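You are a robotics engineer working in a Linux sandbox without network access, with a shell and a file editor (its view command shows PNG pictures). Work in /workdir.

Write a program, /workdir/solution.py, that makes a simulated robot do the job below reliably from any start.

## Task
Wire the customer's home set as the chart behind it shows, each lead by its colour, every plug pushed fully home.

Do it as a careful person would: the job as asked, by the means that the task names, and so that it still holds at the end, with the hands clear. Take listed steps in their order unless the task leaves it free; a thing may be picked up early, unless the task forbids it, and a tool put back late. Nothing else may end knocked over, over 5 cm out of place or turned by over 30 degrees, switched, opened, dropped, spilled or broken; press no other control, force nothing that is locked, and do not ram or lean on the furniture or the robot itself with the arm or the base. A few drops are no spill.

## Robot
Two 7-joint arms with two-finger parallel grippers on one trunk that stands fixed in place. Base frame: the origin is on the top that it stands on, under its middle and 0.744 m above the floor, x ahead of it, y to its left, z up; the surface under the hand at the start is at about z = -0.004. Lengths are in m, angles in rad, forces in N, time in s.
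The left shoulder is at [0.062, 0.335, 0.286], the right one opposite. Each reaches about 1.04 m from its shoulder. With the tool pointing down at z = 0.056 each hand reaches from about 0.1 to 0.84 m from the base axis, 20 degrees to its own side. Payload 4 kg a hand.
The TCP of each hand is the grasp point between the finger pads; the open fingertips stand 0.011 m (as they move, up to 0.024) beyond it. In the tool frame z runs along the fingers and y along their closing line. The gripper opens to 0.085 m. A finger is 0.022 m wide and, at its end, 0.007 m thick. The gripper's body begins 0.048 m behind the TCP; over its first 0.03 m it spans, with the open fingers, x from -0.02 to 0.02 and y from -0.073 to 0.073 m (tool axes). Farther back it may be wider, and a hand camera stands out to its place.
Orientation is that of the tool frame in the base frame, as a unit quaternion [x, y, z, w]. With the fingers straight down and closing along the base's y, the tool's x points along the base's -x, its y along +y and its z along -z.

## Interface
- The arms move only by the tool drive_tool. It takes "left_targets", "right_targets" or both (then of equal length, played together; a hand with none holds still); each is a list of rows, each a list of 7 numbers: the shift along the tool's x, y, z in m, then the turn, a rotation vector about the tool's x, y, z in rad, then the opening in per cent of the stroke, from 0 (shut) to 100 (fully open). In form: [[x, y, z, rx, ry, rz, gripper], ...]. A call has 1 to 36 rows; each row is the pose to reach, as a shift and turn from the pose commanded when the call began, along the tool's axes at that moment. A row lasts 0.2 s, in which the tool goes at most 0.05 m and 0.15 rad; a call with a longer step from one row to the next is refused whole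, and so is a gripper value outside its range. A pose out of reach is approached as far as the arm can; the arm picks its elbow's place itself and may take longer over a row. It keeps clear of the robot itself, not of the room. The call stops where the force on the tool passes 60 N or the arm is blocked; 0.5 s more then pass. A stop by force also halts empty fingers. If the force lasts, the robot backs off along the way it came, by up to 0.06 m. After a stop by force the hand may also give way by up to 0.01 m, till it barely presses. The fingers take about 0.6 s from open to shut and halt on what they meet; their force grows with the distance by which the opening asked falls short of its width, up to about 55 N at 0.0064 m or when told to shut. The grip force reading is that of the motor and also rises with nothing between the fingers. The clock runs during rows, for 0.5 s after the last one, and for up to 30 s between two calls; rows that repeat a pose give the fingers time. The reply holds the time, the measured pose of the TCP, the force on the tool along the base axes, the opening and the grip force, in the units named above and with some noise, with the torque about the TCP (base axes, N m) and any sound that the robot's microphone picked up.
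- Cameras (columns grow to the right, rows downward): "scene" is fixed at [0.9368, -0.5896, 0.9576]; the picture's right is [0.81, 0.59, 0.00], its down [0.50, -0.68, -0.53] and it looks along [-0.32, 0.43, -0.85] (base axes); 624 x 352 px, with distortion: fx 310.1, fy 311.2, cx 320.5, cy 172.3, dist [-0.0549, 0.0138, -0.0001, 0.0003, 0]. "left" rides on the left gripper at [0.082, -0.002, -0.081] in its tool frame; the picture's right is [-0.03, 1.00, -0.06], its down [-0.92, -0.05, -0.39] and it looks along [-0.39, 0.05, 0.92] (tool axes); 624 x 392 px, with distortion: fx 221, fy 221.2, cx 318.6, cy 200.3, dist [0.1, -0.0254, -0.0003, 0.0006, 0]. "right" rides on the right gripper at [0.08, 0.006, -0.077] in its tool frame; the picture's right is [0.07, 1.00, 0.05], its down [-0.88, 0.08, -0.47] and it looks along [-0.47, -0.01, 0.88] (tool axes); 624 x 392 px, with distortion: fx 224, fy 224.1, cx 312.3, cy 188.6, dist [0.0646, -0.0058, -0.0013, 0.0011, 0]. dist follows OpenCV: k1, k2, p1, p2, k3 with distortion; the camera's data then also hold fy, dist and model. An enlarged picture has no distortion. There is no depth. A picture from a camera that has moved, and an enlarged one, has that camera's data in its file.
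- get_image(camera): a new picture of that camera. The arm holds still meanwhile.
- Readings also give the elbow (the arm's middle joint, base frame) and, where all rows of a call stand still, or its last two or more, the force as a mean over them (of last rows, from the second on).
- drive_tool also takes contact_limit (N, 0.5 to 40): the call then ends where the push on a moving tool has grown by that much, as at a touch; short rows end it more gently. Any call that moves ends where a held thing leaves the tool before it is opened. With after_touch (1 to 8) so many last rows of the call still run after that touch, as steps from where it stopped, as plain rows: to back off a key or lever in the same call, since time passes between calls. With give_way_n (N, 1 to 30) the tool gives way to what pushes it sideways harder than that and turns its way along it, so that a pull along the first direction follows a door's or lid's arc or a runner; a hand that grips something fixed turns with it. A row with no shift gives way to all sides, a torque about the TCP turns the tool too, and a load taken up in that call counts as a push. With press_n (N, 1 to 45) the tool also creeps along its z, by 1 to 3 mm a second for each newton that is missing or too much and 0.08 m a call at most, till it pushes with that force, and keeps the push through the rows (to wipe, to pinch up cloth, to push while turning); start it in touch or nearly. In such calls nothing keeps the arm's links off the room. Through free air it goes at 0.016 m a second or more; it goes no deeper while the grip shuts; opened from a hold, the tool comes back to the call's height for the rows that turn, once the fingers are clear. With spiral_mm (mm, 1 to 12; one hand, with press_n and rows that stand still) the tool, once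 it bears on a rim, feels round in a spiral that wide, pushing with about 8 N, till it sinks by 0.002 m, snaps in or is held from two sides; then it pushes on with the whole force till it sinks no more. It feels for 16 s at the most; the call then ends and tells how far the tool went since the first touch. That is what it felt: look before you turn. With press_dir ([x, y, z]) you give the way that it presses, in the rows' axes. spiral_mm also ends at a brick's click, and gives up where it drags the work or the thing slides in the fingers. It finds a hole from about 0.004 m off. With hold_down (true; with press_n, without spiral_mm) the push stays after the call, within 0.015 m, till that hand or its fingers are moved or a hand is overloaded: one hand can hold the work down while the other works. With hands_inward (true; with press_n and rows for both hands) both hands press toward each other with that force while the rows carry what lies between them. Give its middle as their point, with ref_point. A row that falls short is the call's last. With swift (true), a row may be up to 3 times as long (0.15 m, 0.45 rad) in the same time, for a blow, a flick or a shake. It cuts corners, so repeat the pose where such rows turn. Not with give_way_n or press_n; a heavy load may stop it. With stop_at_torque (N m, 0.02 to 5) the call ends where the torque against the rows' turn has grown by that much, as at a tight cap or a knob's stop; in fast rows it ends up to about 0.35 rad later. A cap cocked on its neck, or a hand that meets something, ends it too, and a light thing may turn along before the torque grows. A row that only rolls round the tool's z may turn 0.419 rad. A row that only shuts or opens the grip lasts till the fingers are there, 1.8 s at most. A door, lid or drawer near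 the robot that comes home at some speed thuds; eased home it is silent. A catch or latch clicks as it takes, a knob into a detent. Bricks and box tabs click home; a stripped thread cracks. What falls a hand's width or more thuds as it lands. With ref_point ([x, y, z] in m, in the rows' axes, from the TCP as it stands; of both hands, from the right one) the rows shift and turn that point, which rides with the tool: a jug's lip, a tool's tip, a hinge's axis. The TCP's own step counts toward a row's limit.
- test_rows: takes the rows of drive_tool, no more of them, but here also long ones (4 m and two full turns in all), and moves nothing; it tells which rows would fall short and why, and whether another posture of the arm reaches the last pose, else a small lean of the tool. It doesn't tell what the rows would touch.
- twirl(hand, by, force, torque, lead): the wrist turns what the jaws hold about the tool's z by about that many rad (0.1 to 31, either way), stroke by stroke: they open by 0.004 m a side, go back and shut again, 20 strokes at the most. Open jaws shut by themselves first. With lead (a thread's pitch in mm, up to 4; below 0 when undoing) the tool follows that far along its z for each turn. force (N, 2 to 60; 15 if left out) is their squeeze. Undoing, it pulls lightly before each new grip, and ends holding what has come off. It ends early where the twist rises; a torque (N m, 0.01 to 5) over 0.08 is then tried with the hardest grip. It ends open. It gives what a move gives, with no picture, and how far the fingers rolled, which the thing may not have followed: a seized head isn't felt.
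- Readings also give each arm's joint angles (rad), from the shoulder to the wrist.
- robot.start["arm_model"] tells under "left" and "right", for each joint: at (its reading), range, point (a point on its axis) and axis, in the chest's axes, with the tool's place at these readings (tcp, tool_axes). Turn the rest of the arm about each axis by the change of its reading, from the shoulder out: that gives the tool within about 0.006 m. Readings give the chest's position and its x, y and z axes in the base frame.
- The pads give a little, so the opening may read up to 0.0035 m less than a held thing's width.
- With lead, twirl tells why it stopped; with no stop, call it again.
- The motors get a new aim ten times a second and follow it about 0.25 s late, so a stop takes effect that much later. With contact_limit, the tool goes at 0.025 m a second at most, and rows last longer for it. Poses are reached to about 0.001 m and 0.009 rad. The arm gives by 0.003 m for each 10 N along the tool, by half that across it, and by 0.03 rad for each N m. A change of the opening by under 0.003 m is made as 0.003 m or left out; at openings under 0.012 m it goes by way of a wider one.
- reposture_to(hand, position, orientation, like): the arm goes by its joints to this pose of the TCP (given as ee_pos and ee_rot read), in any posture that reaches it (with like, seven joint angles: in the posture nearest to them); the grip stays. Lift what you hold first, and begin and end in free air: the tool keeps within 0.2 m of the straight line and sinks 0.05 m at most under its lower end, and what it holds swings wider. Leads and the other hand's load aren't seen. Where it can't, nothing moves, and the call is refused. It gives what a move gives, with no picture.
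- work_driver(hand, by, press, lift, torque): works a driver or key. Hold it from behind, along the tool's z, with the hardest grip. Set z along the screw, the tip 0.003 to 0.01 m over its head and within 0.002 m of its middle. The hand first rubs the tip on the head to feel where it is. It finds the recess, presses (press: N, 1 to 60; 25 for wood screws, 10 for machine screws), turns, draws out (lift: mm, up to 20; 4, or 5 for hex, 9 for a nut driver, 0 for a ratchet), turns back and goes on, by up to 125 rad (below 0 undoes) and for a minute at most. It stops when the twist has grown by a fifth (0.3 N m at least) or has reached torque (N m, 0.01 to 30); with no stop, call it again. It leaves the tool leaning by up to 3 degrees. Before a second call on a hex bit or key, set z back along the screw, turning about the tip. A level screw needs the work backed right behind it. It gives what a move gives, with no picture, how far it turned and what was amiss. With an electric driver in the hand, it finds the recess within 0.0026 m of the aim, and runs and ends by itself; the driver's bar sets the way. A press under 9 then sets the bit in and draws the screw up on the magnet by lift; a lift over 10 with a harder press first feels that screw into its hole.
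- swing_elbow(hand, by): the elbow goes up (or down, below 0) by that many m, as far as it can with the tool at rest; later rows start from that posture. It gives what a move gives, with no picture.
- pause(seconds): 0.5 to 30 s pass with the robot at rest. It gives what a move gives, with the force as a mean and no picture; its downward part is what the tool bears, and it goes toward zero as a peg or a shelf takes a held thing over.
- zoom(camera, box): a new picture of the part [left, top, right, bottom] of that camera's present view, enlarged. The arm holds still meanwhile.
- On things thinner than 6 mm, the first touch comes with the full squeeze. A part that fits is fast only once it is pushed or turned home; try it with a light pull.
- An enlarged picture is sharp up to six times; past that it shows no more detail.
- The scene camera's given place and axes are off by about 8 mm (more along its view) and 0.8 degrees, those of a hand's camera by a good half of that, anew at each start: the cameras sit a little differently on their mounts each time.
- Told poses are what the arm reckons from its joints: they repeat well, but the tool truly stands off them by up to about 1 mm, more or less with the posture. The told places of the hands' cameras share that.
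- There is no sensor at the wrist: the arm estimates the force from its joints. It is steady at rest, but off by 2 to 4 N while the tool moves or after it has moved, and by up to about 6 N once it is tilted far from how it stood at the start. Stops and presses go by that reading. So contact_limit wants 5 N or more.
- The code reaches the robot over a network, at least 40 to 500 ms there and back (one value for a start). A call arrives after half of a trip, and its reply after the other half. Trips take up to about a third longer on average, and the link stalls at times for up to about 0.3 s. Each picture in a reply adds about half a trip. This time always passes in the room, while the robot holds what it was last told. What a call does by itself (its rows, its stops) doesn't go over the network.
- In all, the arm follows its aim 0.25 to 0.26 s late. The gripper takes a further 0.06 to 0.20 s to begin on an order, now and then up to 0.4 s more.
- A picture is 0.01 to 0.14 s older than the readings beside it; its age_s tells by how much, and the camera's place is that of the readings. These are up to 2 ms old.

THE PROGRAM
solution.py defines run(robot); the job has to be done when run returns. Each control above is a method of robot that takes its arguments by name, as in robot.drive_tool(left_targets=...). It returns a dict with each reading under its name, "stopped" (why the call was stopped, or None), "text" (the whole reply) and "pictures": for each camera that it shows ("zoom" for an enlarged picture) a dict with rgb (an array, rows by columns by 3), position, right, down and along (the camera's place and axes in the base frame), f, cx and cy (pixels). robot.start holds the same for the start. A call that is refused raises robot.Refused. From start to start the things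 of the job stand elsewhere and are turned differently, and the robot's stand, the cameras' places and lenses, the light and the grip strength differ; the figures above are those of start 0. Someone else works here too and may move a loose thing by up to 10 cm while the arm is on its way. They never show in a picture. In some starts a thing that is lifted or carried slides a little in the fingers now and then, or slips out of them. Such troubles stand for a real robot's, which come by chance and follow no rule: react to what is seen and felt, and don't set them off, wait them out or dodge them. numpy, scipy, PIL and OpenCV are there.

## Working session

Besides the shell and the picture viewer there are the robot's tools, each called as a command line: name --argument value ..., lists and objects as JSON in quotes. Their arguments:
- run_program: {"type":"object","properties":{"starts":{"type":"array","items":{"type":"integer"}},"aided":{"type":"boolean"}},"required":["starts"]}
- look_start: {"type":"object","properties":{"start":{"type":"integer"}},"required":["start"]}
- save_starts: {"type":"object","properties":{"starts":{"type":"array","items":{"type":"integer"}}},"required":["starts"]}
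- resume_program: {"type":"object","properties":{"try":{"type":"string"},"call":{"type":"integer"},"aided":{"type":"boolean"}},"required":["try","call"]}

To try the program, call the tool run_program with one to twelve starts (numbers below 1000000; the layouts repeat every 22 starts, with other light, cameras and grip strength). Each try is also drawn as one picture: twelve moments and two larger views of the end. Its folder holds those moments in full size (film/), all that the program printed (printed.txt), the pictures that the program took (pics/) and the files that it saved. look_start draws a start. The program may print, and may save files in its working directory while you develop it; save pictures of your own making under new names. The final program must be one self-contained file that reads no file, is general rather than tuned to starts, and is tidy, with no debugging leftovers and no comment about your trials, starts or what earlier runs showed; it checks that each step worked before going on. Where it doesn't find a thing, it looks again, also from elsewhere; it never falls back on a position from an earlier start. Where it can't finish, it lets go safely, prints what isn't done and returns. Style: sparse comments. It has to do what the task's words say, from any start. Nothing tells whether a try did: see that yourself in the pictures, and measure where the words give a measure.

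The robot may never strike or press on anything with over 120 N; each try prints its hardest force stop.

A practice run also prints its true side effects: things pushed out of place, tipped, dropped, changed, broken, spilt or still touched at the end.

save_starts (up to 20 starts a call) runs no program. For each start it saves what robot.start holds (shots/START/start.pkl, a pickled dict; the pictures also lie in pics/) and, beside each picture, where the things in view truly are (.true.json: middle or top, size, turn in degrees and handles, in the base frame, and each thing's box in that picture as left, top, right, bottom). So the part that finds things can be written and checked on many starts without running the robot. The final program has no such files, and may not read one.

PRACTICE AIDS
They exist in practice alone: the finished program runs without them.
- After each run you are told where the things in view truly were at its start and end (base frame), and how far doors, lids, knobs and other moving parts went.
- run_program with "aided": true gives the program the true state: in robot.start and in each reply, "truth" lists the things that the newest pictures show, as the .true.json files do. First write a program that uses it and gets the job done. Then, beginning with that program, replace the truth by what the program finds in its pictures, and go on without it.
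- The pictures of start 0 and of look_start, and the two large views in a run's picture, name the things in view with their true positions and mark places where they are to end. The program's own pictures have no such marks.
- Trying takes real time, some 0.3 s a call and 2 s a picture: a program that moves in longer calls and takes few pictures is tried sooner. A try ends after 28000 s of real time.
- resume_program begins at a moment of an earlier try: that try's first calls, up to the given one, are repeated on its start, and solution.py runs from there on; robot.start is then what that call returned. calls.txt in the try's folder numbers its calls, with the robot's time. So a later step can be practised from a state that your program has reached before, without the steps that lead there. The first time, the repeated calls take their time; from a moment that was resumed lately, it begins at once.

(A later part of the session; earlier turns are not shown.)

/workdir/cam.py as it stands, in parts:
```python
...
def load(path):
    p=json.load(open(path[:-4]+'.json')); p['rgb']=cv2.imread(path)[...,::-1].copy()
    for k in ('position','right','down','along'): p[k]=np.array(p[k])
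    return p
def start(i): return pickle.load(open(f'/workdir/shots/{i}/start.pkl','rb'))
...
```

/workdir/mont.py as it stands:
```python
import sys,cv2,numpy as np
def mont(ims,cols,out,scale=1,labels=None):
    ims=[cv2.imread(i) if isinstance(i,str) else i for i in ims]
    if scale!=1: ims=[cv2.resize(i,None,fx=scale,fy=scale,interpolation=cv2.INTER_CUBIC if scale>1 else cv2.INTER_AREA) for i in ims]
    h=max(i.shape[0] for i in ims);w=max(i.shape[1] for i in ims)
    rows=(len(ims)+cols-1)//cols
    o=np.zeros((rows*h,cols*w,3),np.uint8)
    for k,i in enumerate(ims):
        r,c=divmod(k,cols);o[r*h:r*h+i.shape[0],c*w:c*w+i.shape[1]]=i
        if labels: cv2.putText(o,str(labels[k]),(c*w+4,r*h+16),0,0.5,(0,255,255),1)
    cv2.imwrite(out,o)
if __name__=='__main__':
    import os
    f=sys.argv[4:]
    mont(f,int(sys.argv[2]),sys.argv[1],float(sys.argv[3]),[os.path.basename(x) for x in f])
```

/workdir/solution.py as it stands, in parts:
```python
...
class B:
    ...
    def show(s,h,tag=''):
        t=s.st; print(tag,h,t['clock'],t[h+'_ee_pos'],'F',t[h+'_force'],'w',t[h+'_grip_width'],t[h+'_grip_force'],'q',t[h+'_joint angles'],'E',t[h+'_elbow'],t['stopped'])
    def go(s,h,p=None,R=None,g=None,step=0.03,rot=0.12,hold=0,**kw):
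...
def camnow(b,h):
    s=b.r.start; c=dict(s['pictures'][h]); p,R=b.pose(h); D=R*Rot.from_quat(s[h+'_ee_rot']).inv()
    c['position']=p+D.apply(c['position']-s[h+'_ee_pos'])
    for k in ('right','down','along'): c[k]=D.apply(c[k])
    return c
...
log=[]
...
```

```bash
mkdir -p /workdir/src && cd /workdir && cp solution.py survey0.py && cat > src/a_base.py <<'E'
"""Wires the home set: reads the chart, finds the sockets, and plugs in each lead by its colour."""
import itertools
from dataclasses import dataclass

import cv2
import numpy as np
from scipy import ndimage, sparse
from scipy.optimize import least_squares, linear_sum_assignment
from scipy.spatial import cKDTree
from scipy.spatial.transform import Rotation

UP = np.array([0.0, 0.0, 1.0])
COLOURS = ("black", "green", "blue", "red", "yellow", "white")


class Trouble(Exception):
    """A step did not work."""


# Geometry. A pose is [x, y, z, lean about x, lean about y, heading]; at zero the fingers point
# down and the hand's camera is on the far side.

def unit(v):
    return v / np.maximum(np.linalg.norm(v, axis=-1, keepdims=True), 1e-12)


def turn(vector):
    return Rotation.from_rotvec(vector).as_matrix()


def level(heading):
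    return np.array([np.cos(heading), np.sin(heading), 0.0])


def wrap(angle):
    return (angle + np.pi) % (2 * np.pi) - np.pi


def axes_of(pose):
    return turn(pose[..., 3:] * (1 - UP)) @ turn(pose[..., 3:] * UP) @ np.diag([1.0, -1.0, -1.0])


def pose_of(point, axes):
    lean = unit(np.cross(axes[:, 2], UP)) * np.arccos(np.clip(-axes[2, 2], -1, 1))
    ahead = turn(lean).T @ axes[:, 0]
    return np.r_[point, lean[:2], np.arctan2(ahead[1], ahead[0])]


def hand_pose(point, heading, tilt=0.0, towards=None):
    towards = heading if towards is None else towards
    return np.r_[point, tilt * np.sin(towards), -tilt * np.cos(towards), wrap(heading)]


def shifted(pose, shift):
    return pose + np.r_[shift, 0, 0, 0]


def steps(poses, pace=1.0):
    path = []
    for a, b in zip(poses, poses[1:]):
        size = max(np.linalg.norm((b - a)[:3]) / 0.035, np.linalg.norm((b - a)[3:]) / 0.12)
        path.extend(np.linspace(a, b, int(size / pace) + 2)[1:])
    return path


def grid(origin, row_axis, rows, column_axis, columns):
    return origin + rows[:, None, None] * row_axis + columns[None, :, None] * column_axis


def peak(values):
    """Index of the greatest value, refined by a parabola."""
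    i = int(np.clip(np.argmax(values), 1, len(values) - 2))
    a, b, c = values[i - 1:i + 2]
    return i + np.clip((a - c) / min(2 * (a - 2 * b + c), -1e-9), -1, 1)


E
cat > src/b_view.py <<'E'
# Cameras

class View:
    """An undistorted picture with its camera."""

    def __init__(self, picture, mount):
        self.rgb = np.ascontiguousarray(picture["rgb"], np.uint8)
        self.f = picture["f"]
        self.centre = np.array([picture["cx"], picture["cy"]]) - 0.5
        self.told_eye = np.array(picture["position"])
        self.told_axes = np.column_stack([picture[k] for k in ("right", "down", "along")])
        self.remount(mount)

    def remount(self, mount):
        self.eye = self.told_eye + self.told_axes @ mount[:3]
        self.axes = self.told_axes @ turn(mount[3:])

    def project(self, points):
        local = (points - self.eye) @ self.axes
        return self.centre + self.f * local[..., :2] / np.maximum(local[..., 2:], 1e-3)

    def sights(self, pixels):
        flat = (np.asarray(pixels) - self.centre) / self.f
        return np.concatenate([flat, np.ones_like(flat[..., :1])], -1)

    def sample(self, points, image=None):
        """The picture at a 2-D array of points; NaN where they are out of view."""
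        image = np.float32(self.rgb if image is None else image)
        pixels = np.float32(np.clip(self.project(points), -9, 9999))
        return cv2.remap(image, pixels, None, cv2.INTER_LINEAR, borderValue=(np.nan,) * 4)


def match_features(views):
    sift, found, pairs = cv2.SIFT_create(contrastThreshold=0.015), {}, []
    for i, view in enumerate(views):
        keys, codes = sift.detectAndCompute(cv2.cvtColor(view.rgb, cv2.COLOR_RGB2GRAY), None)
        small = np.array([key.size < 10 for key in keys])
        if small.sum() > 10:
            found[i] = view.sights(cv2.KeyPoint_convert(keys)[small] - 0.25), codes[small]
    for i, j in itertools.combinations(found, 2):
        if np.linalg.norm(views[i].eye - views[j].eye) < 0.03:
            continue
        for best, second in cv2.BFMatcher().knnMatch(found[i][1], found[j][1], k=2):
            a, b = found[i][0][best.queryIdx], found[j][0][best.trainIdx]
            if best.distance < 0.75 * second.distance and np.linalg.norm(a - b) > 0.02:
                pairs.append([i, j, *a, *b])
    return np.array(pairs).reshape(-1, 8)


def calibrate(views):
    """Finds how a camera truly sits on its hand. Returns that and the points it saw."""
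    pairs = match_features(views)
    told_eyes = np.array([view.told_eye for view in views])
    told_axes = np.array([view.told_axes for view in views])
    f = np.array([view.f for view in views])

    def cross_rays(mount, pairs):
        i, j = pairs[:, :2].astype(int).T
        eyes, axes = told_eyes + told_axes @ mount[:3], told_axes @ turn(mount[3:])
        a = np.einsum("nij,nj->ni", axes[i], pairs[:, 2:5])
        b = np.einsum("nij,nj->ni", axes[j], pairs[:, 5:8])
        base, normal = eyes[j] - eyes[i], np.cross(a, b)
        slope = np.c_[np.einsum("nji,nj->ni", axes[i], np.cross(b, base))[:, :2] / f[i, None],
                      np.einsum("nji,nj->ni", axes[j], np.cross(a, base))[:, :2] / f[j, None]]
        miss = (normal * base).sum(1) / np.linalg.norm(slope, axis=1)
        spread = (normal ** 2).sum(1) + 1e-12
        depth = (np.cross(base, b) * normal).sum(1) / spread
        return miss, depth, spread, eyes[i] + a * depth[:, None]

    mount = np.zeros(6)
    for gate in (8, 4, 2, 1, 1):
        miss, depth, spread, points = cross_rays(mount, pairs)
        good = (np.abs(miss) < gate) & (depth > 0.14) & (depth < 3)
        if good.sum() < 40:
            raise Trouble("a hand camera shows too little to be calibrated")
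        mount = least_squares(lambda x: np.r_[cross_rays(x, pairs[good])[0] / 0.3, x / 0.01],
                              mount, loss="soft_l1", x_scale=0.01).x
    for view in views:
        view.remount(mount)
    return mount, points[good & (spread > 0.015)]


E
cat > src/c_arm.py <<'E'
# Arms

UPPER_ARM, FOREARM, HAND = 0.4207, 0.3144, 0.3095
JOINT_LOW = np.array([-2.95, -2.1, -2.95, 0.25, -2.95, 0.22, -2.98])
JOINT_HIGH = np.array([2.95, 2.1, 2.95, 2.45, 2.95, 2.0, 2.98])
ARM_MARGIN = 0.004


class Arm:
    """One arm, with a model of its links to keep them off the partition it reaches over."""

    def __init__(self, robot, name, readings):
        self.robot, self.name, self.readings = robot, name, readings
        self.side = 1 if name == "left" else -1
        self.shoulder = np.array([0.06, 0.33 * self.side, 0.2855])
        self.signs = np.array([-self.side, 1, self.side, 1, self.side, 1, self.side])
        self.mount = np.zeros(6)
        self.opening = 0.085
        self.wall = None

    def read(self, what):
        return np.array(self.readings[f"{self.name}_{what}"], float)

    @property
    def pose(self):
        return pose_of(self.read("ee_pos"), Rotation.from_quat(self.read("ee_rot")).as_matrix())

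    def links(self, joints):
        offsets = {1: [0, 0.0117 * self.side, 0], 2: [0, -0.0127 * self.side, UPPER_ARM],
                   4: [0, 0, FOREARM], 6: [0, 0, HAND]}
        frame = np.tile(np.eye(3), (len(joints), 1, 1))
        points, hinges = [np.tile(self.shoulder, (len(joints), 1))], []
        for k, axis in enumerate((2, 1, 2, 1, 2, 1, 2)):
            hinges.append(frame[:, :, axis])
            frame = frame @ turn(joints[:, k, None] * np.eye(3)[axis])
            points.append(points[-1] + frame @ np.array(offsets.get(k, [0.0, 0.0, 0.0])))
        return np.stack(points, 1), np.stack(hinges, 1), frame * [-1, -1, 1]

    def room(self, joints):
        """Gap between the links and the partition; negative for angles out of range."""
        points, hinges, _ = self.links(joints)
        bulge = hinges[:, 3] * self.side
        elbow, wrist, tcp = points[:, 3], points[:, 5], points[:, 7]
        knee = elbow + 0.0127 * bulge
        capsules = [(points[:, 2], knee, 0.046), (points[:, 2], knee + 0.04 * bulge, 0.0475),
                    (elbow, wrist, 0.044), (elbow - 0.03 * bulge, wrist, 0.046),
                    (wrist, tcp, 0.06)]
        gaps = [self.wall.distance(np.linspace(a, b, 32)).min(0) - r for a, b, r in capsules]
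        in_range = ((joints > JOINT_LOW) & (joints < JOINT_HIGH)).all(1)
        return np.where(in_range, np.min(gaps, 0), -1.0)

    def follow(self, joints, poses):
        """Where the joints go on a short way to these poses, and the room that is left there."""
        goal = axes_of(poses)
        for _ in range(3):
            points, hinges, frame = self.links(joints)
            twist = Rotation.from_matrix(goal @ frame.swapaxes(1, 2)).as_rotvec()
            error = np.c_[poses[..., :3] - points[:, 7], twist]
            motion = np.concatenate([np.cross(hinges, points[:, 7:] - points[:, :7]), hinges], 2)
            gram = motion.swapaxes(1, 2) @ motion + 1e-5 * np.eye(6)
            joints = joints + (motion @ np.linalg.solve(gram, error[..., None]))[..., 0]
        return joints, np.where(np.abs(error).max(1) < 0.002, self.room(joints), -1.0)

    def postures(self, poses):
        """For each pose a fan of elbow-up postures, and their room."""
        swivel = np.tile(np.linspace(-0.9, 0.9, 13), len(poses))[:, None]
        poses = np.repeat(poses, 13, 0)
        goal = axes_of(poses)
        wrist = poses[:, :3] - HAND * goal[:, :, 2] - self.shoulder
        span, line = np.linalg.norm(wrist, axis=1, keepdims=True), unit(wrist)
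        along = np.minimum((UPPER_ARM ** 2 - FOREARM ** 2 + span ** 2) / (2 * span), 0.42)
        above = unit(UP - line * line[:, 2:])
        out = np.cos(swivel) * above + np.sin(swivel) * np.cross(line, above)
        elbow = along * line + np.sqrt(UPPER_ARM ** 2 - along ** 2) * out
        frame, joints = np.tile(np.eye(3), (len(poses), 1, 1)), []
        for link in (elbow, wrist - elbow, goal[:, :, 2]):
            x, y, z = np.einsum("nji,nj->in", frame, link)
            joints += [np.arctan2(y, x), np.arctan2(np.hypot(x, y), z)]
            frame = frame @ Rotation.from_euler("ZY", np.transpose(joints[-2:])).as_matrix()
        x, y, _ = np.einsum("nji,nj->in", frame, -goal[:, :, 0])
        joints, room = self.follow(np.transpose(joints + [np.arctan2(y, x)]), poses)
        return joints.reshape(-1, 13, 7), room.reshape(-1, 13)

    def slack(self, poses):
        """Room to spare at each pose in the best posture; positive where it can be reached."""
        return self.postures(np.array(poses))[1].max(1) - ARM_MARGIN - 0.001

    def rows(self, path):
        here, axes = self.pose[:3], axes_of(self.pose)
        path = np.array(path)
        twist = Rotation.from_matrix(axes.T @ axes_of(path)).as_rotvec()
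        opening = np.full(len(path), np.clip(self.opening / 0.085 * 100, 0, 100))
        return {f"{self.name}_targets": np.c_[(path[:, :3] - here) @ axes, twist, opening].tolist()}

    def drive(self, path, **options):
        """Plays a path; returns why it was stopped, if it was."""
        for first in range(0, len(path), 24):
            self.readings.update(self.robot.drive_tool(**self.rows(path[first:first + 24]), **options))
            if self.readings["stopped"]:
                break
        return self.readings["stopped"]

    def move(self, *poses, pace=1.0, **options):
        return self.drive(steps([self.pose, *poses, poses[-1]], pace), **options)

    def grip(self, opening):
        self.opening = opening
        self.drive([self.pose] * 3)
        return float(self.read("grip_width"))

    def travel(self, *poses, then=(), pace=1.0):
        """Goes through the poses, swinging the elbow first if they or those to follow need it."""
        path = steps([self.pose, *poses], pace)
        ahead = steps([poses[-1], *then])
        while path:
            now = self.read("joint angles") * self.signs
            fan = np.vstack([now, self.postures(self.pose[None])[0][0]])
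            swing = np.min([self.room(joints) for joints in np.linspace(now, fan, 6)], 0)
            margin = min(ARM_MARGIN, max(swing[0], 0.0) - 0.0005)
            joints, rooms = fan, []
            for pose in path + ahead:
                joints, room = self.follow(joints, pose)
                rooms.append(room)
            clear = np.cumprod(np.array(rooms) > margin, 0).sum(0)
            clear[1:] *= swing[1:] > margin
            worth = clear + np.clip(np.min(rooms, 0), 0, 0.012) - 0.001 * np.abs(fan - now).max(1)
            worth[0] += 0.004
            best = int(np.argmax(worth))
            if clear[best] == 0:
                raise Trouble(f"the {self.name} arm cannot get there over the partition")
            if best:
                self.reposture(self.pose, fan[best])
            leg, path = path[:clear[best]], path[clear[best]:]
            if self.drive(leg + leg[-1:]):
                raise Trouble(f"the {self.name} arm was stopped: {self.readings['stopped']}")

    def reposture(self, pose, joints):
        self.readings.update(self.robot.reposture_to(
            hand=self.name, position=pose[:3].tolist(), like=(joints * self.signs).tolist(),
            orientation=Rotation.from_matrix(axes_of(pose)).as_quat().tolist()))

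    def look(self, at=None, across=None):
        """A picture of the whole view, or of about `across` metres around a point."""
        first = self.robot.start["pictures"][self.name]
        height, width = first["rgb"].shape[:2]
        middle, size = np.zeros(2), width
        if at is not None:
            at = axes_of(self.pose).T @ (at - self.pose[:3])
            at = Rotation.from_quat(self.robot.start[f"{self.name}_ee_rot"]).apply(at)
            at += self.robot.start[f"{self.name}_ee_pos"]
            lens = View(first, self.mount)
            flat = (lens.project(at) - lens.centre) / lens.f
            middle = lens.centre + lens.f * flat * (1 + first.get("dist", [0])[0] * flat @ flat)
            size = np.clip(across * lens.f / abs((at - lens.eye) @ lens.axes[:, 2]), 104, width)
        size = np.array([size, size * (height - 4) / width]).astype(int)
        corner = np.clip(middle - size / 2, 0, [width, height] - size).astype(int)
        reply = self.robot.zoom(camera=self.name, box=[*corner.tolist(), *(corner + size).tolist()])
        return View(reply["pictures"]["zoom"], self.mount)


def move_both(arms, poses):
    count = max(len(steps([arm.pose, pose])) for arm, pose in zip(arms, poses))
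    rows = {}
    for arm, pose in zip(arms, poses):
        rows.update(arm.rows([*np.linspace(arm.pose, pose, count + 1)[1:], pose]))
    arms[0].readings.update(arms[0].robot.drive_tool(**rows))
    if arms[0].readings["stopped"]:
        raise Trouble(f"the arms were stopped: {arms[0].readings['stopped']}")


E
cat > src/d_wall.py <<'E'
# The partition and its chart

class Wall:
    """The partition, found from the points on its chart and the light band on its top."""

    def __init__(self, cloud, views):
        x, y, z = cloud.T
        points = cloud[(z > 0.1) & (z < 0.4) & (x > 0.15) & (x < 0.65) & (np.abs(y) < 0.8)] * (1 - UP)
        best = np.zeros(len(points), bool)
        for heading in np.arange(-0.4, 0.4, 0.005):
            depth = points @ level(heading)
            near = np.abs(depth - np.arange(0.15, 0.65, 0.002)[:, None]) < 0.004
            best = max(best, near[near.sum(1).argmax()], key=np.sum)
        if best.sum() < 12:
            raise Trouble("the partition with the chart was not found")
        points = points[best]
        self.heading, depth = least_squares(lambda v: points @ level(v[0]) - v[1], [0, 0.35],
                                            loss="soft_l1", f_scale=0.0007).x
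        self.normal, self.along = level(self.heading), level(self.heading + np.pi / 2)
        self.origin = depth * self.normal
        self.middle = np.mean(np.percentile(points @ self.along, [2, 98]))
        self.top, self.thickness = self.find_top(views)

    def point(self, out, along, z):
        return self.origin + out * self.normal + along * self.along + z * UP

    def distance(self, points):
        out = (points - self.origin) @ self.normal
        aside = np.maximum(np.abs(out + self.thickness / 2) - self.thickness / 2, 0)
        return np.hypot(aside, np.maximum(points[..., 2] - self.top, 0))

    def find_top(self, views):
        length = self.middle + np.arange(-0.45, 0.45, 0.004)

        def edges(origin, axis, offsets):
            for view in views:
                near = length[np.abs(length - view.eye @ self.along) < 0.2]
                if (view.eye - self.origin) @ self.normal > 0.02 and len(near) > 20:
                    strip = np.log(view.sample(grid(origin, axis, offsets, self.along, near)) + 10)
                    yield np.nan_to_num(ndimage.gaussian_filter1d(strip, 1.5, 0, order=1))

        heights = np.arange(0.36, 0.45, 0.0005)
        rise = sum(np.clip(e.mean(2), -0.1, 0.1).sum(1) for e in edges(self.origin, UP, heights))
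        top = heights[0] + 0.0005 * peak(rise)
        depths = np.arange(0.012, 0.032, 0.0005)
        change = sum(np.minimum(np.abs(e).max(2), 0.04).sum(1)
                     for e in edges(self.origin + top * UP, -self.normal, depths))
        return top, depths[0] + 0.0005 * peak(change)


E
cat > build.sh <<'E'
#!/bin/bash
# build.sh [devfile...] : core.py = the real program; solution.py = core + dev wrappers
cd /workdir; cat src/[a-z]_*.py > core.py; cat core.py "$@" > solution.py; python3 -c "import solution"
E
chmod +x build.sh; ./build.sh; cat > t4.py <<'E'
from core import *
import pickle,warnings
from mont import mont
warnings.simplefilter('ignore')
ims=[]
for s in (1,2,4,7,11,13):
    L=pickle.load(open(f'runs/012_start{s}/log.pkl','rb')); X=[];V=[]
    for h in ('left','right'):
        P=[View(l,np.zeros(6)) for l in L if 'rgb' in l and l['hand']==h and l['box']][:-1]
        m,c=calibrate(P); X.append(c); V+=P[:3]
    w=Wall(np.vstack(X),V); print(s,np.degrees(w.heading),w.origin,w.top,w.thickness,w.middle,[np.round(w.find_top([v]),4) for v in V[::3] if (v.eye-w.origin)@w.normal>0.02])
    G=grid(w.origin,UP,np.arange(0.44,0,-0.002),w.along,np.arange(-0.6,0.6,0.002)+w.middle)
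    S=np.array([v.sample(G) for v in V]); ims.append(np.uint8(np.nan_to_num(np.nanmedian(S,0)))[...,::-1])
mont(ims,3,'v/a.png')
E
python3 t4.py
```

```text
1 6.894310580110846 [0.37009998 0.04474973 0.        ] 0.3876674050837755 0.021748700074851513 -0.14287722860112892 [array([0.3919, 0.0227]), array([0.3876, 0.0218])]
2 0.246183623149901 [0.32303026 0.00138798 0.        ] 0.3889925131946802 0.026508970081806183 -0.0635825653424971 [array([0.3918, 0.0243]), array([0.3891, 0.0241])]
4 4.520978175581769 [0.33947157 0.02684206 0.        ] 0.39443343937397 0.022438247583806515 -0.10671121283945943 [array([0.3949, 0.0227]), array([0.3936, 0.0227])]
7 -5.313829181230043 [ 0.33269128 -0.03094383  0.        ] 0.39145252913236617 0.02343655739724636 -0.07647070720136978 [array([0.3908, 0.0239]), array([0.3979, 0.0236])]
11 -11.105920568264061 [ 0.36325453 -0.07130669  0.        ] 0.38991055510938166 0.024656943872570992 -0.04605331752486572 [array([0.3952, 0.0208]), array([0.3898, 0.0231])]
13 -13.42705150299558 [ 0.39020441 -0.09315451  0.        ] 0.40306618496775626 0.02271542128920555 -0.10092443058537261 [array([0.408 , 0.0195]), array([0.4033, 0.0228])]
```

View /workdir/v/a.png

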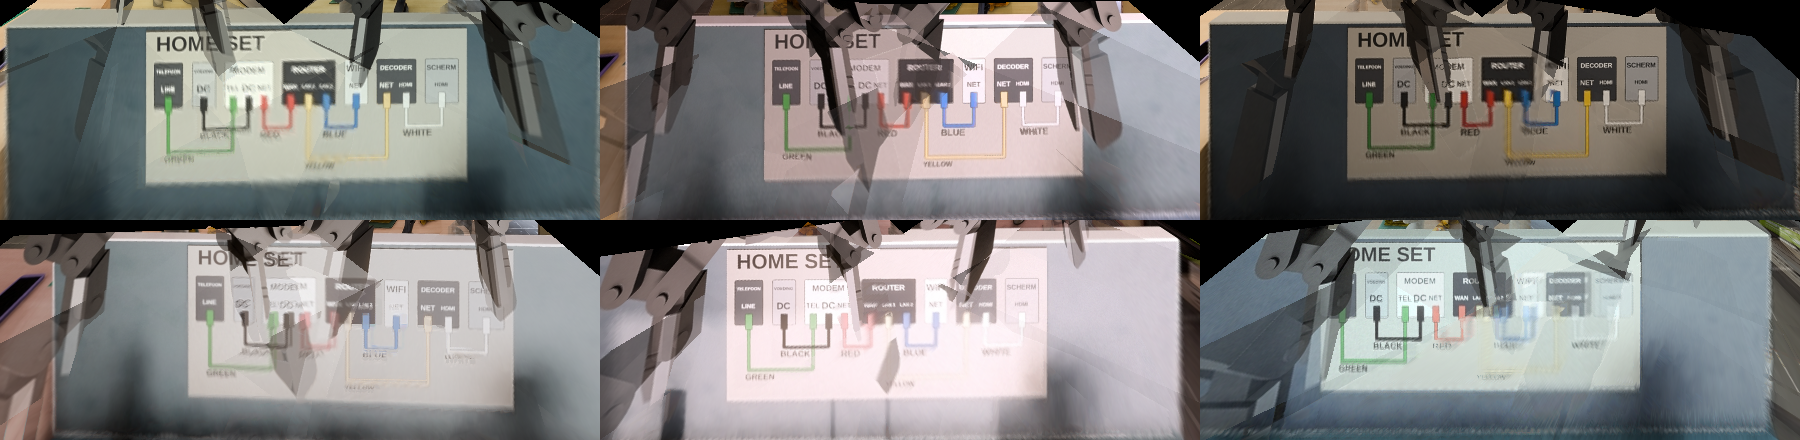

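```bash
cd /workdir && cat > src/d_wall.py <<'E'
# The partition and its chart

class Wall:
    """The partition, found from the points on its chart and the edges of its top."""

    def __init__(self, cloud, views):
        self.heading = 0.0
        for step, count in ((0.02, 20), (0.003, 8)):
            trials = self.heading + step * np.arange(-count, count + 1)
            sharpness = [sum((self.edges(view, heading)[1] ** 2).sum() for view in views)
                         for heading in trials]
            self.heading = trials[0] + step * peak(sharpness)
        self.normal, self.along = level(self.heading), level(self.heading + np.pi / 2)
        depth = cloud @ self.normal
        raised = (cloud[:, 2] > 0.1) & (cloud[:, 2] < 0.4) & (depth > 0.15) & (depth < 0.6)
        near = (np.abs(depth - np.arange(0.15, 0.6, 0.002)[:, None]) < 0.005) & raised
        chart = cloud[near[near.sum(1).argmax()]]
        if len(chart) < 12:
            raise Trouble("the partition with the chart was not found")
        depths = np.median(chart @ self.normal) + np.arange(-0.04, 0.006, 0.0005)
        heights = np.arange(0.36, 0.45, 0.0005)[:, None]
        front, back = 0, 0
        for view in views:
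            angles, edges = self.edges(view, self.heading)
            seen = np.arctan2(view.eye @ self.normal - depths, view.eye[2] - heights)
            front = front + np.interp(seen, angles, edges.mean(1))
            back = back + np.interp(seen, angles, np.abs(edges).max(1))
        row, column = np.unravel_index(np.argmax(front[:, 64:]), front[:, 64:].shape)
        self.origin, self.top = depths[64 + column] * self.normal, heights[row, 0]
        self.thickness = depths[64 + column] - depths[np.argmax(back[row, :column + 36])]
        self.chart = chart

    @staticmethod
    def edges(view, heading):
        """Strength of the level edges that run square to a heading, by their angle from plumb."""
        angles = np.arange(-0.2, 1.4, 0.003)
        rays = view.eye - np.sin(angles)[:, None] * level(heading) - np.cos(angles)[:, None] * UP
        fan = rays[:, None] + np.linspace(-1.2, 1.2, 120)[:, None] * level(heading + np.pi / 2)
        slope = ndimage.gaussian_filter1d(np.log(view.sample(fan) + 10), 1.2, 0, order=1)
        return angles, np.nan_to_num(np.clip(slope, -0.05, 0.05)).sum(1)

    def point(self, out, along, z):
        return self.origin + out * self.normal + along * self.along + z * UP

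    def out(self, points):
        return (points - self.origin) @ self.normal

    def distance(self, points):
        aside = np.maximum(np.abs(self.out(points) + self.thickness / 2) - self.thickness / 2, 0)
        return np.hypot(aside, np.maximum(points[..., 2] - self.top, 0))


E
./build.sh; sed -i 's/w.middle,\[np.round.*$/np.median(w.out(w.chart)),np.median(np.vstack(X)[w.out(np.vstack(X))>0.3,2])); w.middle=-0.1/' t4.py; time python3 t4.py
```

```text
1 7.211059227728345 [0.36999265 0.0468135  0.        ] 0.392 0.02150000000000002 -0.0025000000000001106 0.0005857119671034416
2 0.7355342471142642 [0.32116605 0.00412319 0.        ] 0.389 0.02350000000000002 0.000999999999999917 -0.003366582101935023
4 4.924173795720795 [0.33362433 0.02874349 0.        ] 0.389 0.025000000000000022 0.0034999999999999593 0.0035639918207370502
7 -6.0390466176057105 [ 0.33697465 -0.03564966  0.        ] 0.398 0.02250000000000002 -0.0030000000000000877 0.007747322680085378
11 -10.691482691282552 [ 0.36190605 -0.06832714  0.        ] 0.389 0.02300000000000002 -7.748808094804094e-17 -0.003016979265024422
13 -13.378655628466932 [ 0.38837454 -0.09237099  0.        ] 0.4015 0.02100000000000002 0.0014999999999999363 0.008244194824061912
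real	0m16.850s
user	0m19.566s
sys	0m0.345s
```

```bash
cd /workdir && cat > devlog.py <<'E'


# ---- development wrapper
import pickle, traceback, json as _json
np.set_printoptions(precision=4, suppress=True, linewidth=200)
class _Rec:
    def __init__(s, r):
        s.r = r; s.start = r.start; s.Refused = r.Refused; s.f = open('log.pkl', 'wb'); s.n = 0; s.truth = None
        s.save('start', {}, r.start)
    def save(s, name, kw, rep):
        rep = dict(rep); rep['pictures'] = {k: dict(p, rgb=cv2.imencode('.png', p['rgb'])[1].tobytes()) for k, p in rep.get('pictures', {}).items()}
        pickle.dump((name, kw, rep), s.f); s.f.flush(); s.truth = rep.get('truth')
    def __getattr__(s, name):
        def call(**kw):
            s.n += 1
            try: rep = getattr(s.r, name)(**kw)
            except s.Refused as e:
                s.save(name, kw, {'refused': str(e)}); raise
            s.save(name, kw, rep); return rep
        return call
_run = run
def run(robot):
    try: _run(_Rec(robot))
    except Exception: print(traceback.format_exc()[-700:])
E
cat > dev_collect.py <<'E'
ARM_MARGIN = 0.012
def run(robot):
    readings = dict(robot.start)
    arms = [Arm(robot, n, readings) for n in ("left", "right")]
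    move_both(arms, [hand_pose([*a.pose[:2], max(0.425, a.pose[2])], a.pose[5]) for a in arms])
    move_both(arms, [hand_pose([*a.pose[:2], 0.5], a.pose[5], t, 0.0) for a, t in zip(arms, (0.35, 0.21))])
    class No:
        def distance(s, p): return p[..., 0] * 0 + 1
    Y = {"left": 0.15, "right": -0.37}
    for a in arms:
        a.wall = No(); pose = hand_pose([0.44, Y[a.name], 0.49], 0, 0.25)
        a.reposture(pose, a.postures(pose[None])[0][0, 6])
    V = {a.name: [a.look()] for a in arms}
    for x, dy, z, heading, tilt in [(0.40, 0.03, 0.48, -0.7, 0.2), (0.48, 0.05, 0.47, -1.35, 0.15), (0.58, 0.02, 0.45, -1.0, 0.25), (0.57, 0, 0.45, 0, 0.2),
                                    (0.58, -0.02, 0.45, 1.0, 0.25), (0.5, -0.04, 0.47, 1.4, 0.15)]:
        move_both(arms, [hand_pose([x, Y[a.name] + dy, z], heading, tilt, 0.0) for a in arms])
        for a in arms: V[a.name].append(a.look())
    clouds = []
    for a in arms:
        a.mount, c = calibrate(V[a.name]); clouds.append(c)
    cloud = np.vstack(clouds); wall = Wall(cloud, V["left"] + V["right"])
    for a in arms: a.wall = wall
    out = wall.out(cloud)
    table = np.median(cloud[(out > 0.27) & (out < 0.55) & (np.abs(cloud[:, 2]) < 0.04), 2]) - 0.003
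    tops = cloud[(out > 0.12) & (out < 0.3) & (np.abs(cloud[:, 2] - table - 0.06) < 0.012)]
    mid = np.mean(np.percentile(tops @ wall.along, [1, 99]))
    def first(a, poses):
        return poses[int(np.argmax(a.slack(poses) > 0))]
    park = {a.name: hand_pose([0.52, 0.4 * a.side, 0.5], 0, 0.25) for a in arms}
    move_both(arms, [park[a.name] for a in arms])
    for a in arms:
        mine = lambda t: (wall.point(0.33, t, 0)[1] + 0.02) * a.side > 0
        seen = []
        for k, t in enumerate(sorted([t for t in mid + np.array([-0.3, -0.1, 0.1, 0.3]) if mine(t)] or [mid + 0.36], key=lambda t: -t * a.side)):
            pose = first(a, [hand_pose(wall.point(o, t, table + 0.25), wall.heading, tilt) for o in (0.34, 0.3, 0.26, 0.2) for tilt in (0.17, 0.3, 0.4)])
            a.travel(*([hand_pose(wall.point(0.13, a.pose[:3] @ wall.along, 0.47), 0, 0.3)] if k == 0 else []), pose)
            a.look(); T = [o for o in robot.truth if o['name'].endswith('plug')]
            a.look(wall.point(0.39, t, table), 0.5); T += [o for o in robot.truth if o['name'].endswith('plug')]
            for o in T:
                c = np.array(o['centre']); d = c @ wall.along - t
                if o['centre'] not in seen and (abs(d) < 0.11 or (abs(t - mid) > 0.2 and d * (t - mid) > 0)):
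                    seen.append(o['centre']); a.look(c, 0.13)
        for t in sorted([t for t in mid + np.arange(-0.405, 0.41, 0.09) if mine(t) or mine(t + 0.09 * a.side)], key=lambda t: t * a.side):
            a.travel(first(a, [hand_pose(wall.point(o, t, table + 0.115), wall.heading, tilt) for o in (0.335, 0.31, 0.29) for tilt in (0, 0.1, 0.2, 0.3)]))
            a.look(wall.point(0.245, t, table + 0.03), 0.26); a.look()
        a.travel(hand_pose(wall.point(0.26, a.pose[:3] @ wall.along - 0.05 * a.side, 0.3), 0, 0.35), hand_pose(wall.point(0.13, park[a.name][:3] @ wall.along, 0.47), 0, 0.3), park[a.name])
E
./build.sh dev_collect.py devlog.py; cat > lg.py <<'E'
import pickle,cv2,numpy as np,glob
def read(d):
    f=open(d+'/log.pkl','rb'); out=[]
    while True:
        try: n,kw,r=pickle.load(f)
        except Exception: return out
        for p in r.get('pictures',{}).values(): p['rgb']=cv2.imdecode(np.frombuffer(p['rgb'],np.uint8),1)
        out.append((n,kw,r))
def extra(r): return [l for l in r.get('text','').split('\n') if not l.startswith(('left_','right_','clock','chest')) and 'joints allow' not in l]
E
```

```text
(no output)
```

run_program --starts '[13,20]' --aided true

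```text
start 13: the program ran to its end; ended at 0 s after 1 calls; force stops 0; side effects: none; picture: runs/013_start13/film.png
truly, at the start (base frame, m): green lead middle [0.818, -0.48, 0.004]; green plug middle [0.718, -0.53, 0.006], turned 106.0 degrees; green plug middle [0.703, -0.478, 0.007], turned 96.0 degrees; black lead middle [0.683, -0.66, 0.002]; black plug middle [0.538, -0.667, 0.006], turned 85.0 degrees; black plug middle [0.642, -0.55, 0.006], turned 47.0 degrees; red lead middle [0.758, -0.222, 0.003]; red plug middle [0.656, -0.272, 0.006], turned 102.0 degrees; red plug middle [0.645, -0.218, 0.006], turned 100.0 degrees; yellow lead middle [0.792, -0.164, 0.003]; yellow plug middle [0.686, -0.157, 0.007], turned 70.0 degrees; yellow plug middle [0.689, -0.108, 0.006], turned 74.0 degrees; blue lead middle [0.772, -0.425, 0.006]; blue plug middle [0.694, -0.374, 0.006], turned 33.0 degrees; blue plug middle [0.697, -0.338, 0.006], turned 49.0 degrees; white lead middle [0.818, -0.044, 0.002]
truly, at the end (base frame, m): green lead middle [0.818, -0.48, 0.004]; green plug middle [0.718, -0.53, 0.006], turned 106.0 degrees; green plug middle [0.703, -0.478, 0.007], turned 96.0 degrees; black lead middle [0.683, -0.66, 0.002]; black plug middle [0.538, -0.667, 0.006], turned 85.0 degrees; black plug middle [0.642, -0.55, 0.006], turned 47.0 degrees; red lead middle [0.758, -0.222, 0.003]; red plug middle [0.656, -0.272, 0.006], turned 102.0 degrees; red plug middle [0.645, -0.218, 0.006], turned 100.0 degrees; yellow lead middle [0.792, -0.164, 0.003]; yellow plug middle [0.686, -0.157, 0.007], turned 70.0 degrees; yellow plug middle [0.689, -0.108, 0.006], turned 74.0 degrees; blue lead middle [0.772, -0.425, 0.006]; blue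 plug middle [0.694, -0.374, 0.006], turned 33.0 degrees; blue plug middle [0.697, -0.338, 0.006], turned 49.0 degrees; white lead middle [0.818, -0.044, 0.002]
_pose([*a.pose[:2], max(0.425, a.pose[2])], a.pose[5]) for a in arms])
    ~~~~~~~~~^^^^^^^^^^^^^^^^^^^^^^^^^^^^^^^^^^^^^^^^^^^^^^^^^^^^^^^^^^^^^^^^^^^^^^^^^^^^^^^^^^
  File "solution.py", line 324, in move_both
    arms[0].readings.update(arms[0].robot.drive_tool(**rows))
                            ~~~~~~~~~~~~~~~~~~~~~~~~^^^^^^^^
  File "solution.py", line 442, in call
    try: rep = getattr(s.r, name)(**kw)
               ~~~~~~~~~~~~~~~~~~^^^^^^
           ~~~~~~~~~~~~^^
Refused: the rows must be a list of 1 to 36 entries

start 20: the program ran to its end; ended at 0 s after 1 calls; force stops 0; side effects: none; picture: runs/013_start20/film.png
truly, at the start (base frame, m): green lead middle [0.917, -0.271, -0.009]; green plug middle [0.809, -0.281, 0.001], turned 72.0 degrees; green plug middle [0.815, -0.225, 0.001], turned 95.0 degrees; black lead middle [0.74, -0.415, -0.003]; black plug middle [0.632, -0.491, 0.001], turned 114.0 degrees; black plug middle [0.635, -0.384, 0.001], turned 101.0 degrees; red lead middle [0.743, -0.06, -0.003]; red plug middle [0.649, -0.026, 0.001], turned 41.0 degrees; red plug middle [0.658, 0.03, 0.001], turned 52.0 degrees; yellow lead middle [0.754, 0.14, -0.003]; yellow plug middle [0.64, 0.114, 0.001], turned 95.0 degrees; yellow plug middle [0.654, 0.171, 0.001], turned 68.0 degrees; blue lead middle [0.745, -0.188, -0.003]; blue plug middle [0.671, -0.24, 0.001], turned 49.0 degrees; blue plug middle [0.631, -0.175, 0.001], turned 78.0 degrees; white lead middle [0.773, 0.256, -0.002]
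truly, at the end (base frame, m): green lead middle [0.917, -0.271, -0.009]; green plug middle [0.809, -0.281, 0.001], turned 72.0 degrees; green plug middle [0.815, -0.225, 0.001], turned 95.0 degrees; black lead middle [0.74, -0.415, -0.003]; black plug middle [0.632, -0.491, 0.001], turned 114.0 degrees; black plug middle [0.635, -0.384, 0.001], turned 101.0 degrees; red lead middle [0.743, -0.06, -0.003]; red plug middle [0.649, -0.026, 0.001], turned 41.0 degrees; red plug middle [0.658, 0.03, 0.001], turned 52.0 degrees; yellow lead middle [0.754, 0.14, -0.003]; yellow plug middle [0.64, 0.114, 0.001], turned 95.0 degrees; yellow plug middle [0.654, 0.171, 0.001], turned 68.0 degrees; blue lead middle [0.745, -0.188, -0.003]; blue plug middle [0.671, -0.24, 0.001], turned 49.0 degrees; blue plug middle [0.631, -0.175, 0.001], turned 78.0 degrees; white lead middle [0.773, 0.256, -0.002]
_pose([*a.pose[:2], max(0.425, a.pose[2])], a.pose[5]) for a in arms])
    ~~~~~~~~~^^^^^^^^^^^^^^^^^^^^^^^^^^^^^^^^^^^^^^^^^^^^^^^^^^^^^^^^^^^^^^^^^^^^^^^^^^^^^^^^^^
  File "solution.py", line 324, in move_both
    arms[0].readings.update(arms[0].robot.drive_tool(**rows))
                            ~~~~~~~~~~~~~~~~~~~~~~~~^^^^^^^^
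  File "solution.py", line 442, in call
    try: rep = getattr(s.r, name)(**kw)
               ~~~~~~~~~~~~~~~~~~^^^^^^
           ~~~~~~~~~~~~^^
Refused: the rows must be a list of 1 to 36 entries
```

```bash
cd /workdir && python3 - <<'E'
p='src/c_arm.py'; s=open(p).read()
s=s.replace('''    count = max(len(steps([arm.pose, pose])) for arm, pose in zip(arms, poses))
''','''    for arm, pose in zip(arms, poses):
        pose[5] = arm.pose[5] + wrap(pose[5] - arm.pose[5])
    count = max(len(steps([arm.pose, pose])) for arm, pose in zip(arms, poses))
''')
open(p,'w').write(s)
p='devlog.py'; s=open(p).read()
s=s.replace("except Exception: print(traceback.format_exc()[-700:])","except Exception as e: print('CRASH', repr(e), [(f.name, f.lineno) for f in traceback.extract_tb(e.__traceback__)[1:]])")
open(p,'w').write(s)
E
./build.sh dev_collect.py devlog.py
cat > fake.py <<'E'
# kinematic dry run with canned pictures
import pickle,numpy as np,solution as S
from scipy.spatial.transform import Rotation as R
class Fake:
    class Refused(Exception): pass
    def __init__(s,k):
        s.start=pickle.load(open(f'shots/{k}/start.pkl','rb')); s.st=dict(s.start); s.st.pop('pictures')
        L=pickle.load(open(f'runs/012_start{k}/log.pkl','rb')); s.P={h:[l for l in L if 'rgb' in l and l['hand']==h and l['box']][:7] for h in('left','right')}; s.i={'left':-1,'right':-1}
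    def zoom(s,camera,box):
        assert 0<=box[0]<box[2]<=624 and 0<=box[1]<box[3]<=392
        s.i[camera]+=1; p=s.P[camera][s.i[camera]%7]; return {'pictures':{'zoom':p},'truth':p['truth']}
    def set(s,h,pose,q,a):
        s.st[h+'_ee_pos']=pose[:3]; s.st[h+'_ee_rot']=R.from_matrix(S.axes_of(pose)).as_quat(); s.st[h+'_joint angles']=q*a.signs
    def arm(s,h):
        a=S.Arm(s,h,s.st); a.room=lambda j:np.ones(len(j)); return a
    def reposture_to(s,hand,position,orientation,like):
        a=s.arm(hand); print('rep',hand,np.round(position,3),np.round(like,2)); s.set(hand,S.pose_of(position,R.from_quat(orientation).as_matrix()),like*a.signs,a); return dict(s.st)
    def drive_tool(s,**kw):
        for h in('left','right'):
            if h+'_targets' in kw:
                rows=np.array(kw[h+'_targets']); assert len(rows)<=36
                d=np.diff(np.r_[np.zeros((1,7)),rows],axis=0); assert np.linalg.norm(d[:,:3],axis=1).max()<=0.05 and np.linalg.norm(d[:,3:6],axis=1).max()<=0.15
                a=s.arm(h); p0=a.pose; A=S.axes_of(p0); q=(a.read('joint angles')*a.signs)[None]
                for r in rows:
                    pose=S.pose_of(p0[:3]+A@r[:3],A@S.turn(r[3:6])); q,_=a.follow(q,pose)
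                s.set(h,pose,q[0],a)
        return dict(s.st)
if __name__=='__main__':
    f=Fake(13)
    for h in('left','right'):
        a=f.arm(h); P,_,F=a.links((a.read('joint angles')*a.signs)[None]); print(P[0,7]-a.pose[:3],F[0].round(3).ravel())
    S.run(f)
E
time python3 fake.py
```

```text
[ 0.0001  0.0001 -0.    ] [-1.    -0.     0.    -0.     1.    -0.001 -0.    -0.001 -1.   ]
[-0.0004 -0.0003 -0.0004] [-1.    -0.001  0.    -0.001  1.    -0.    -0.    -0.    -1.   ]
rep left [0.44 0.15 0.49] [ 0.53  0.12  0.    1.17  0.13  1.63 -0.51]
rep right [ 0.44 -0.37  0.49] [-0.13  0.01  0.    1.29 -0.03  1.59  0.13]
rep left [0.763 0.029 0.256] [ 0.43  1.06 -0.    0.32  0.06  1.47 -0.19]
rep right [ 0.75  -0.03   0.256] [ 0.61  0.97  0.34  0.57 -0.03  1.32 -0.68]
rep right [ 0.724 -0.008  0.121] [ 0.65  1.06  0.34  0.78 -0.1   1.1  -0.71]
real	0m5.841s
user	0m6.263s
sys	0m0.105s
```

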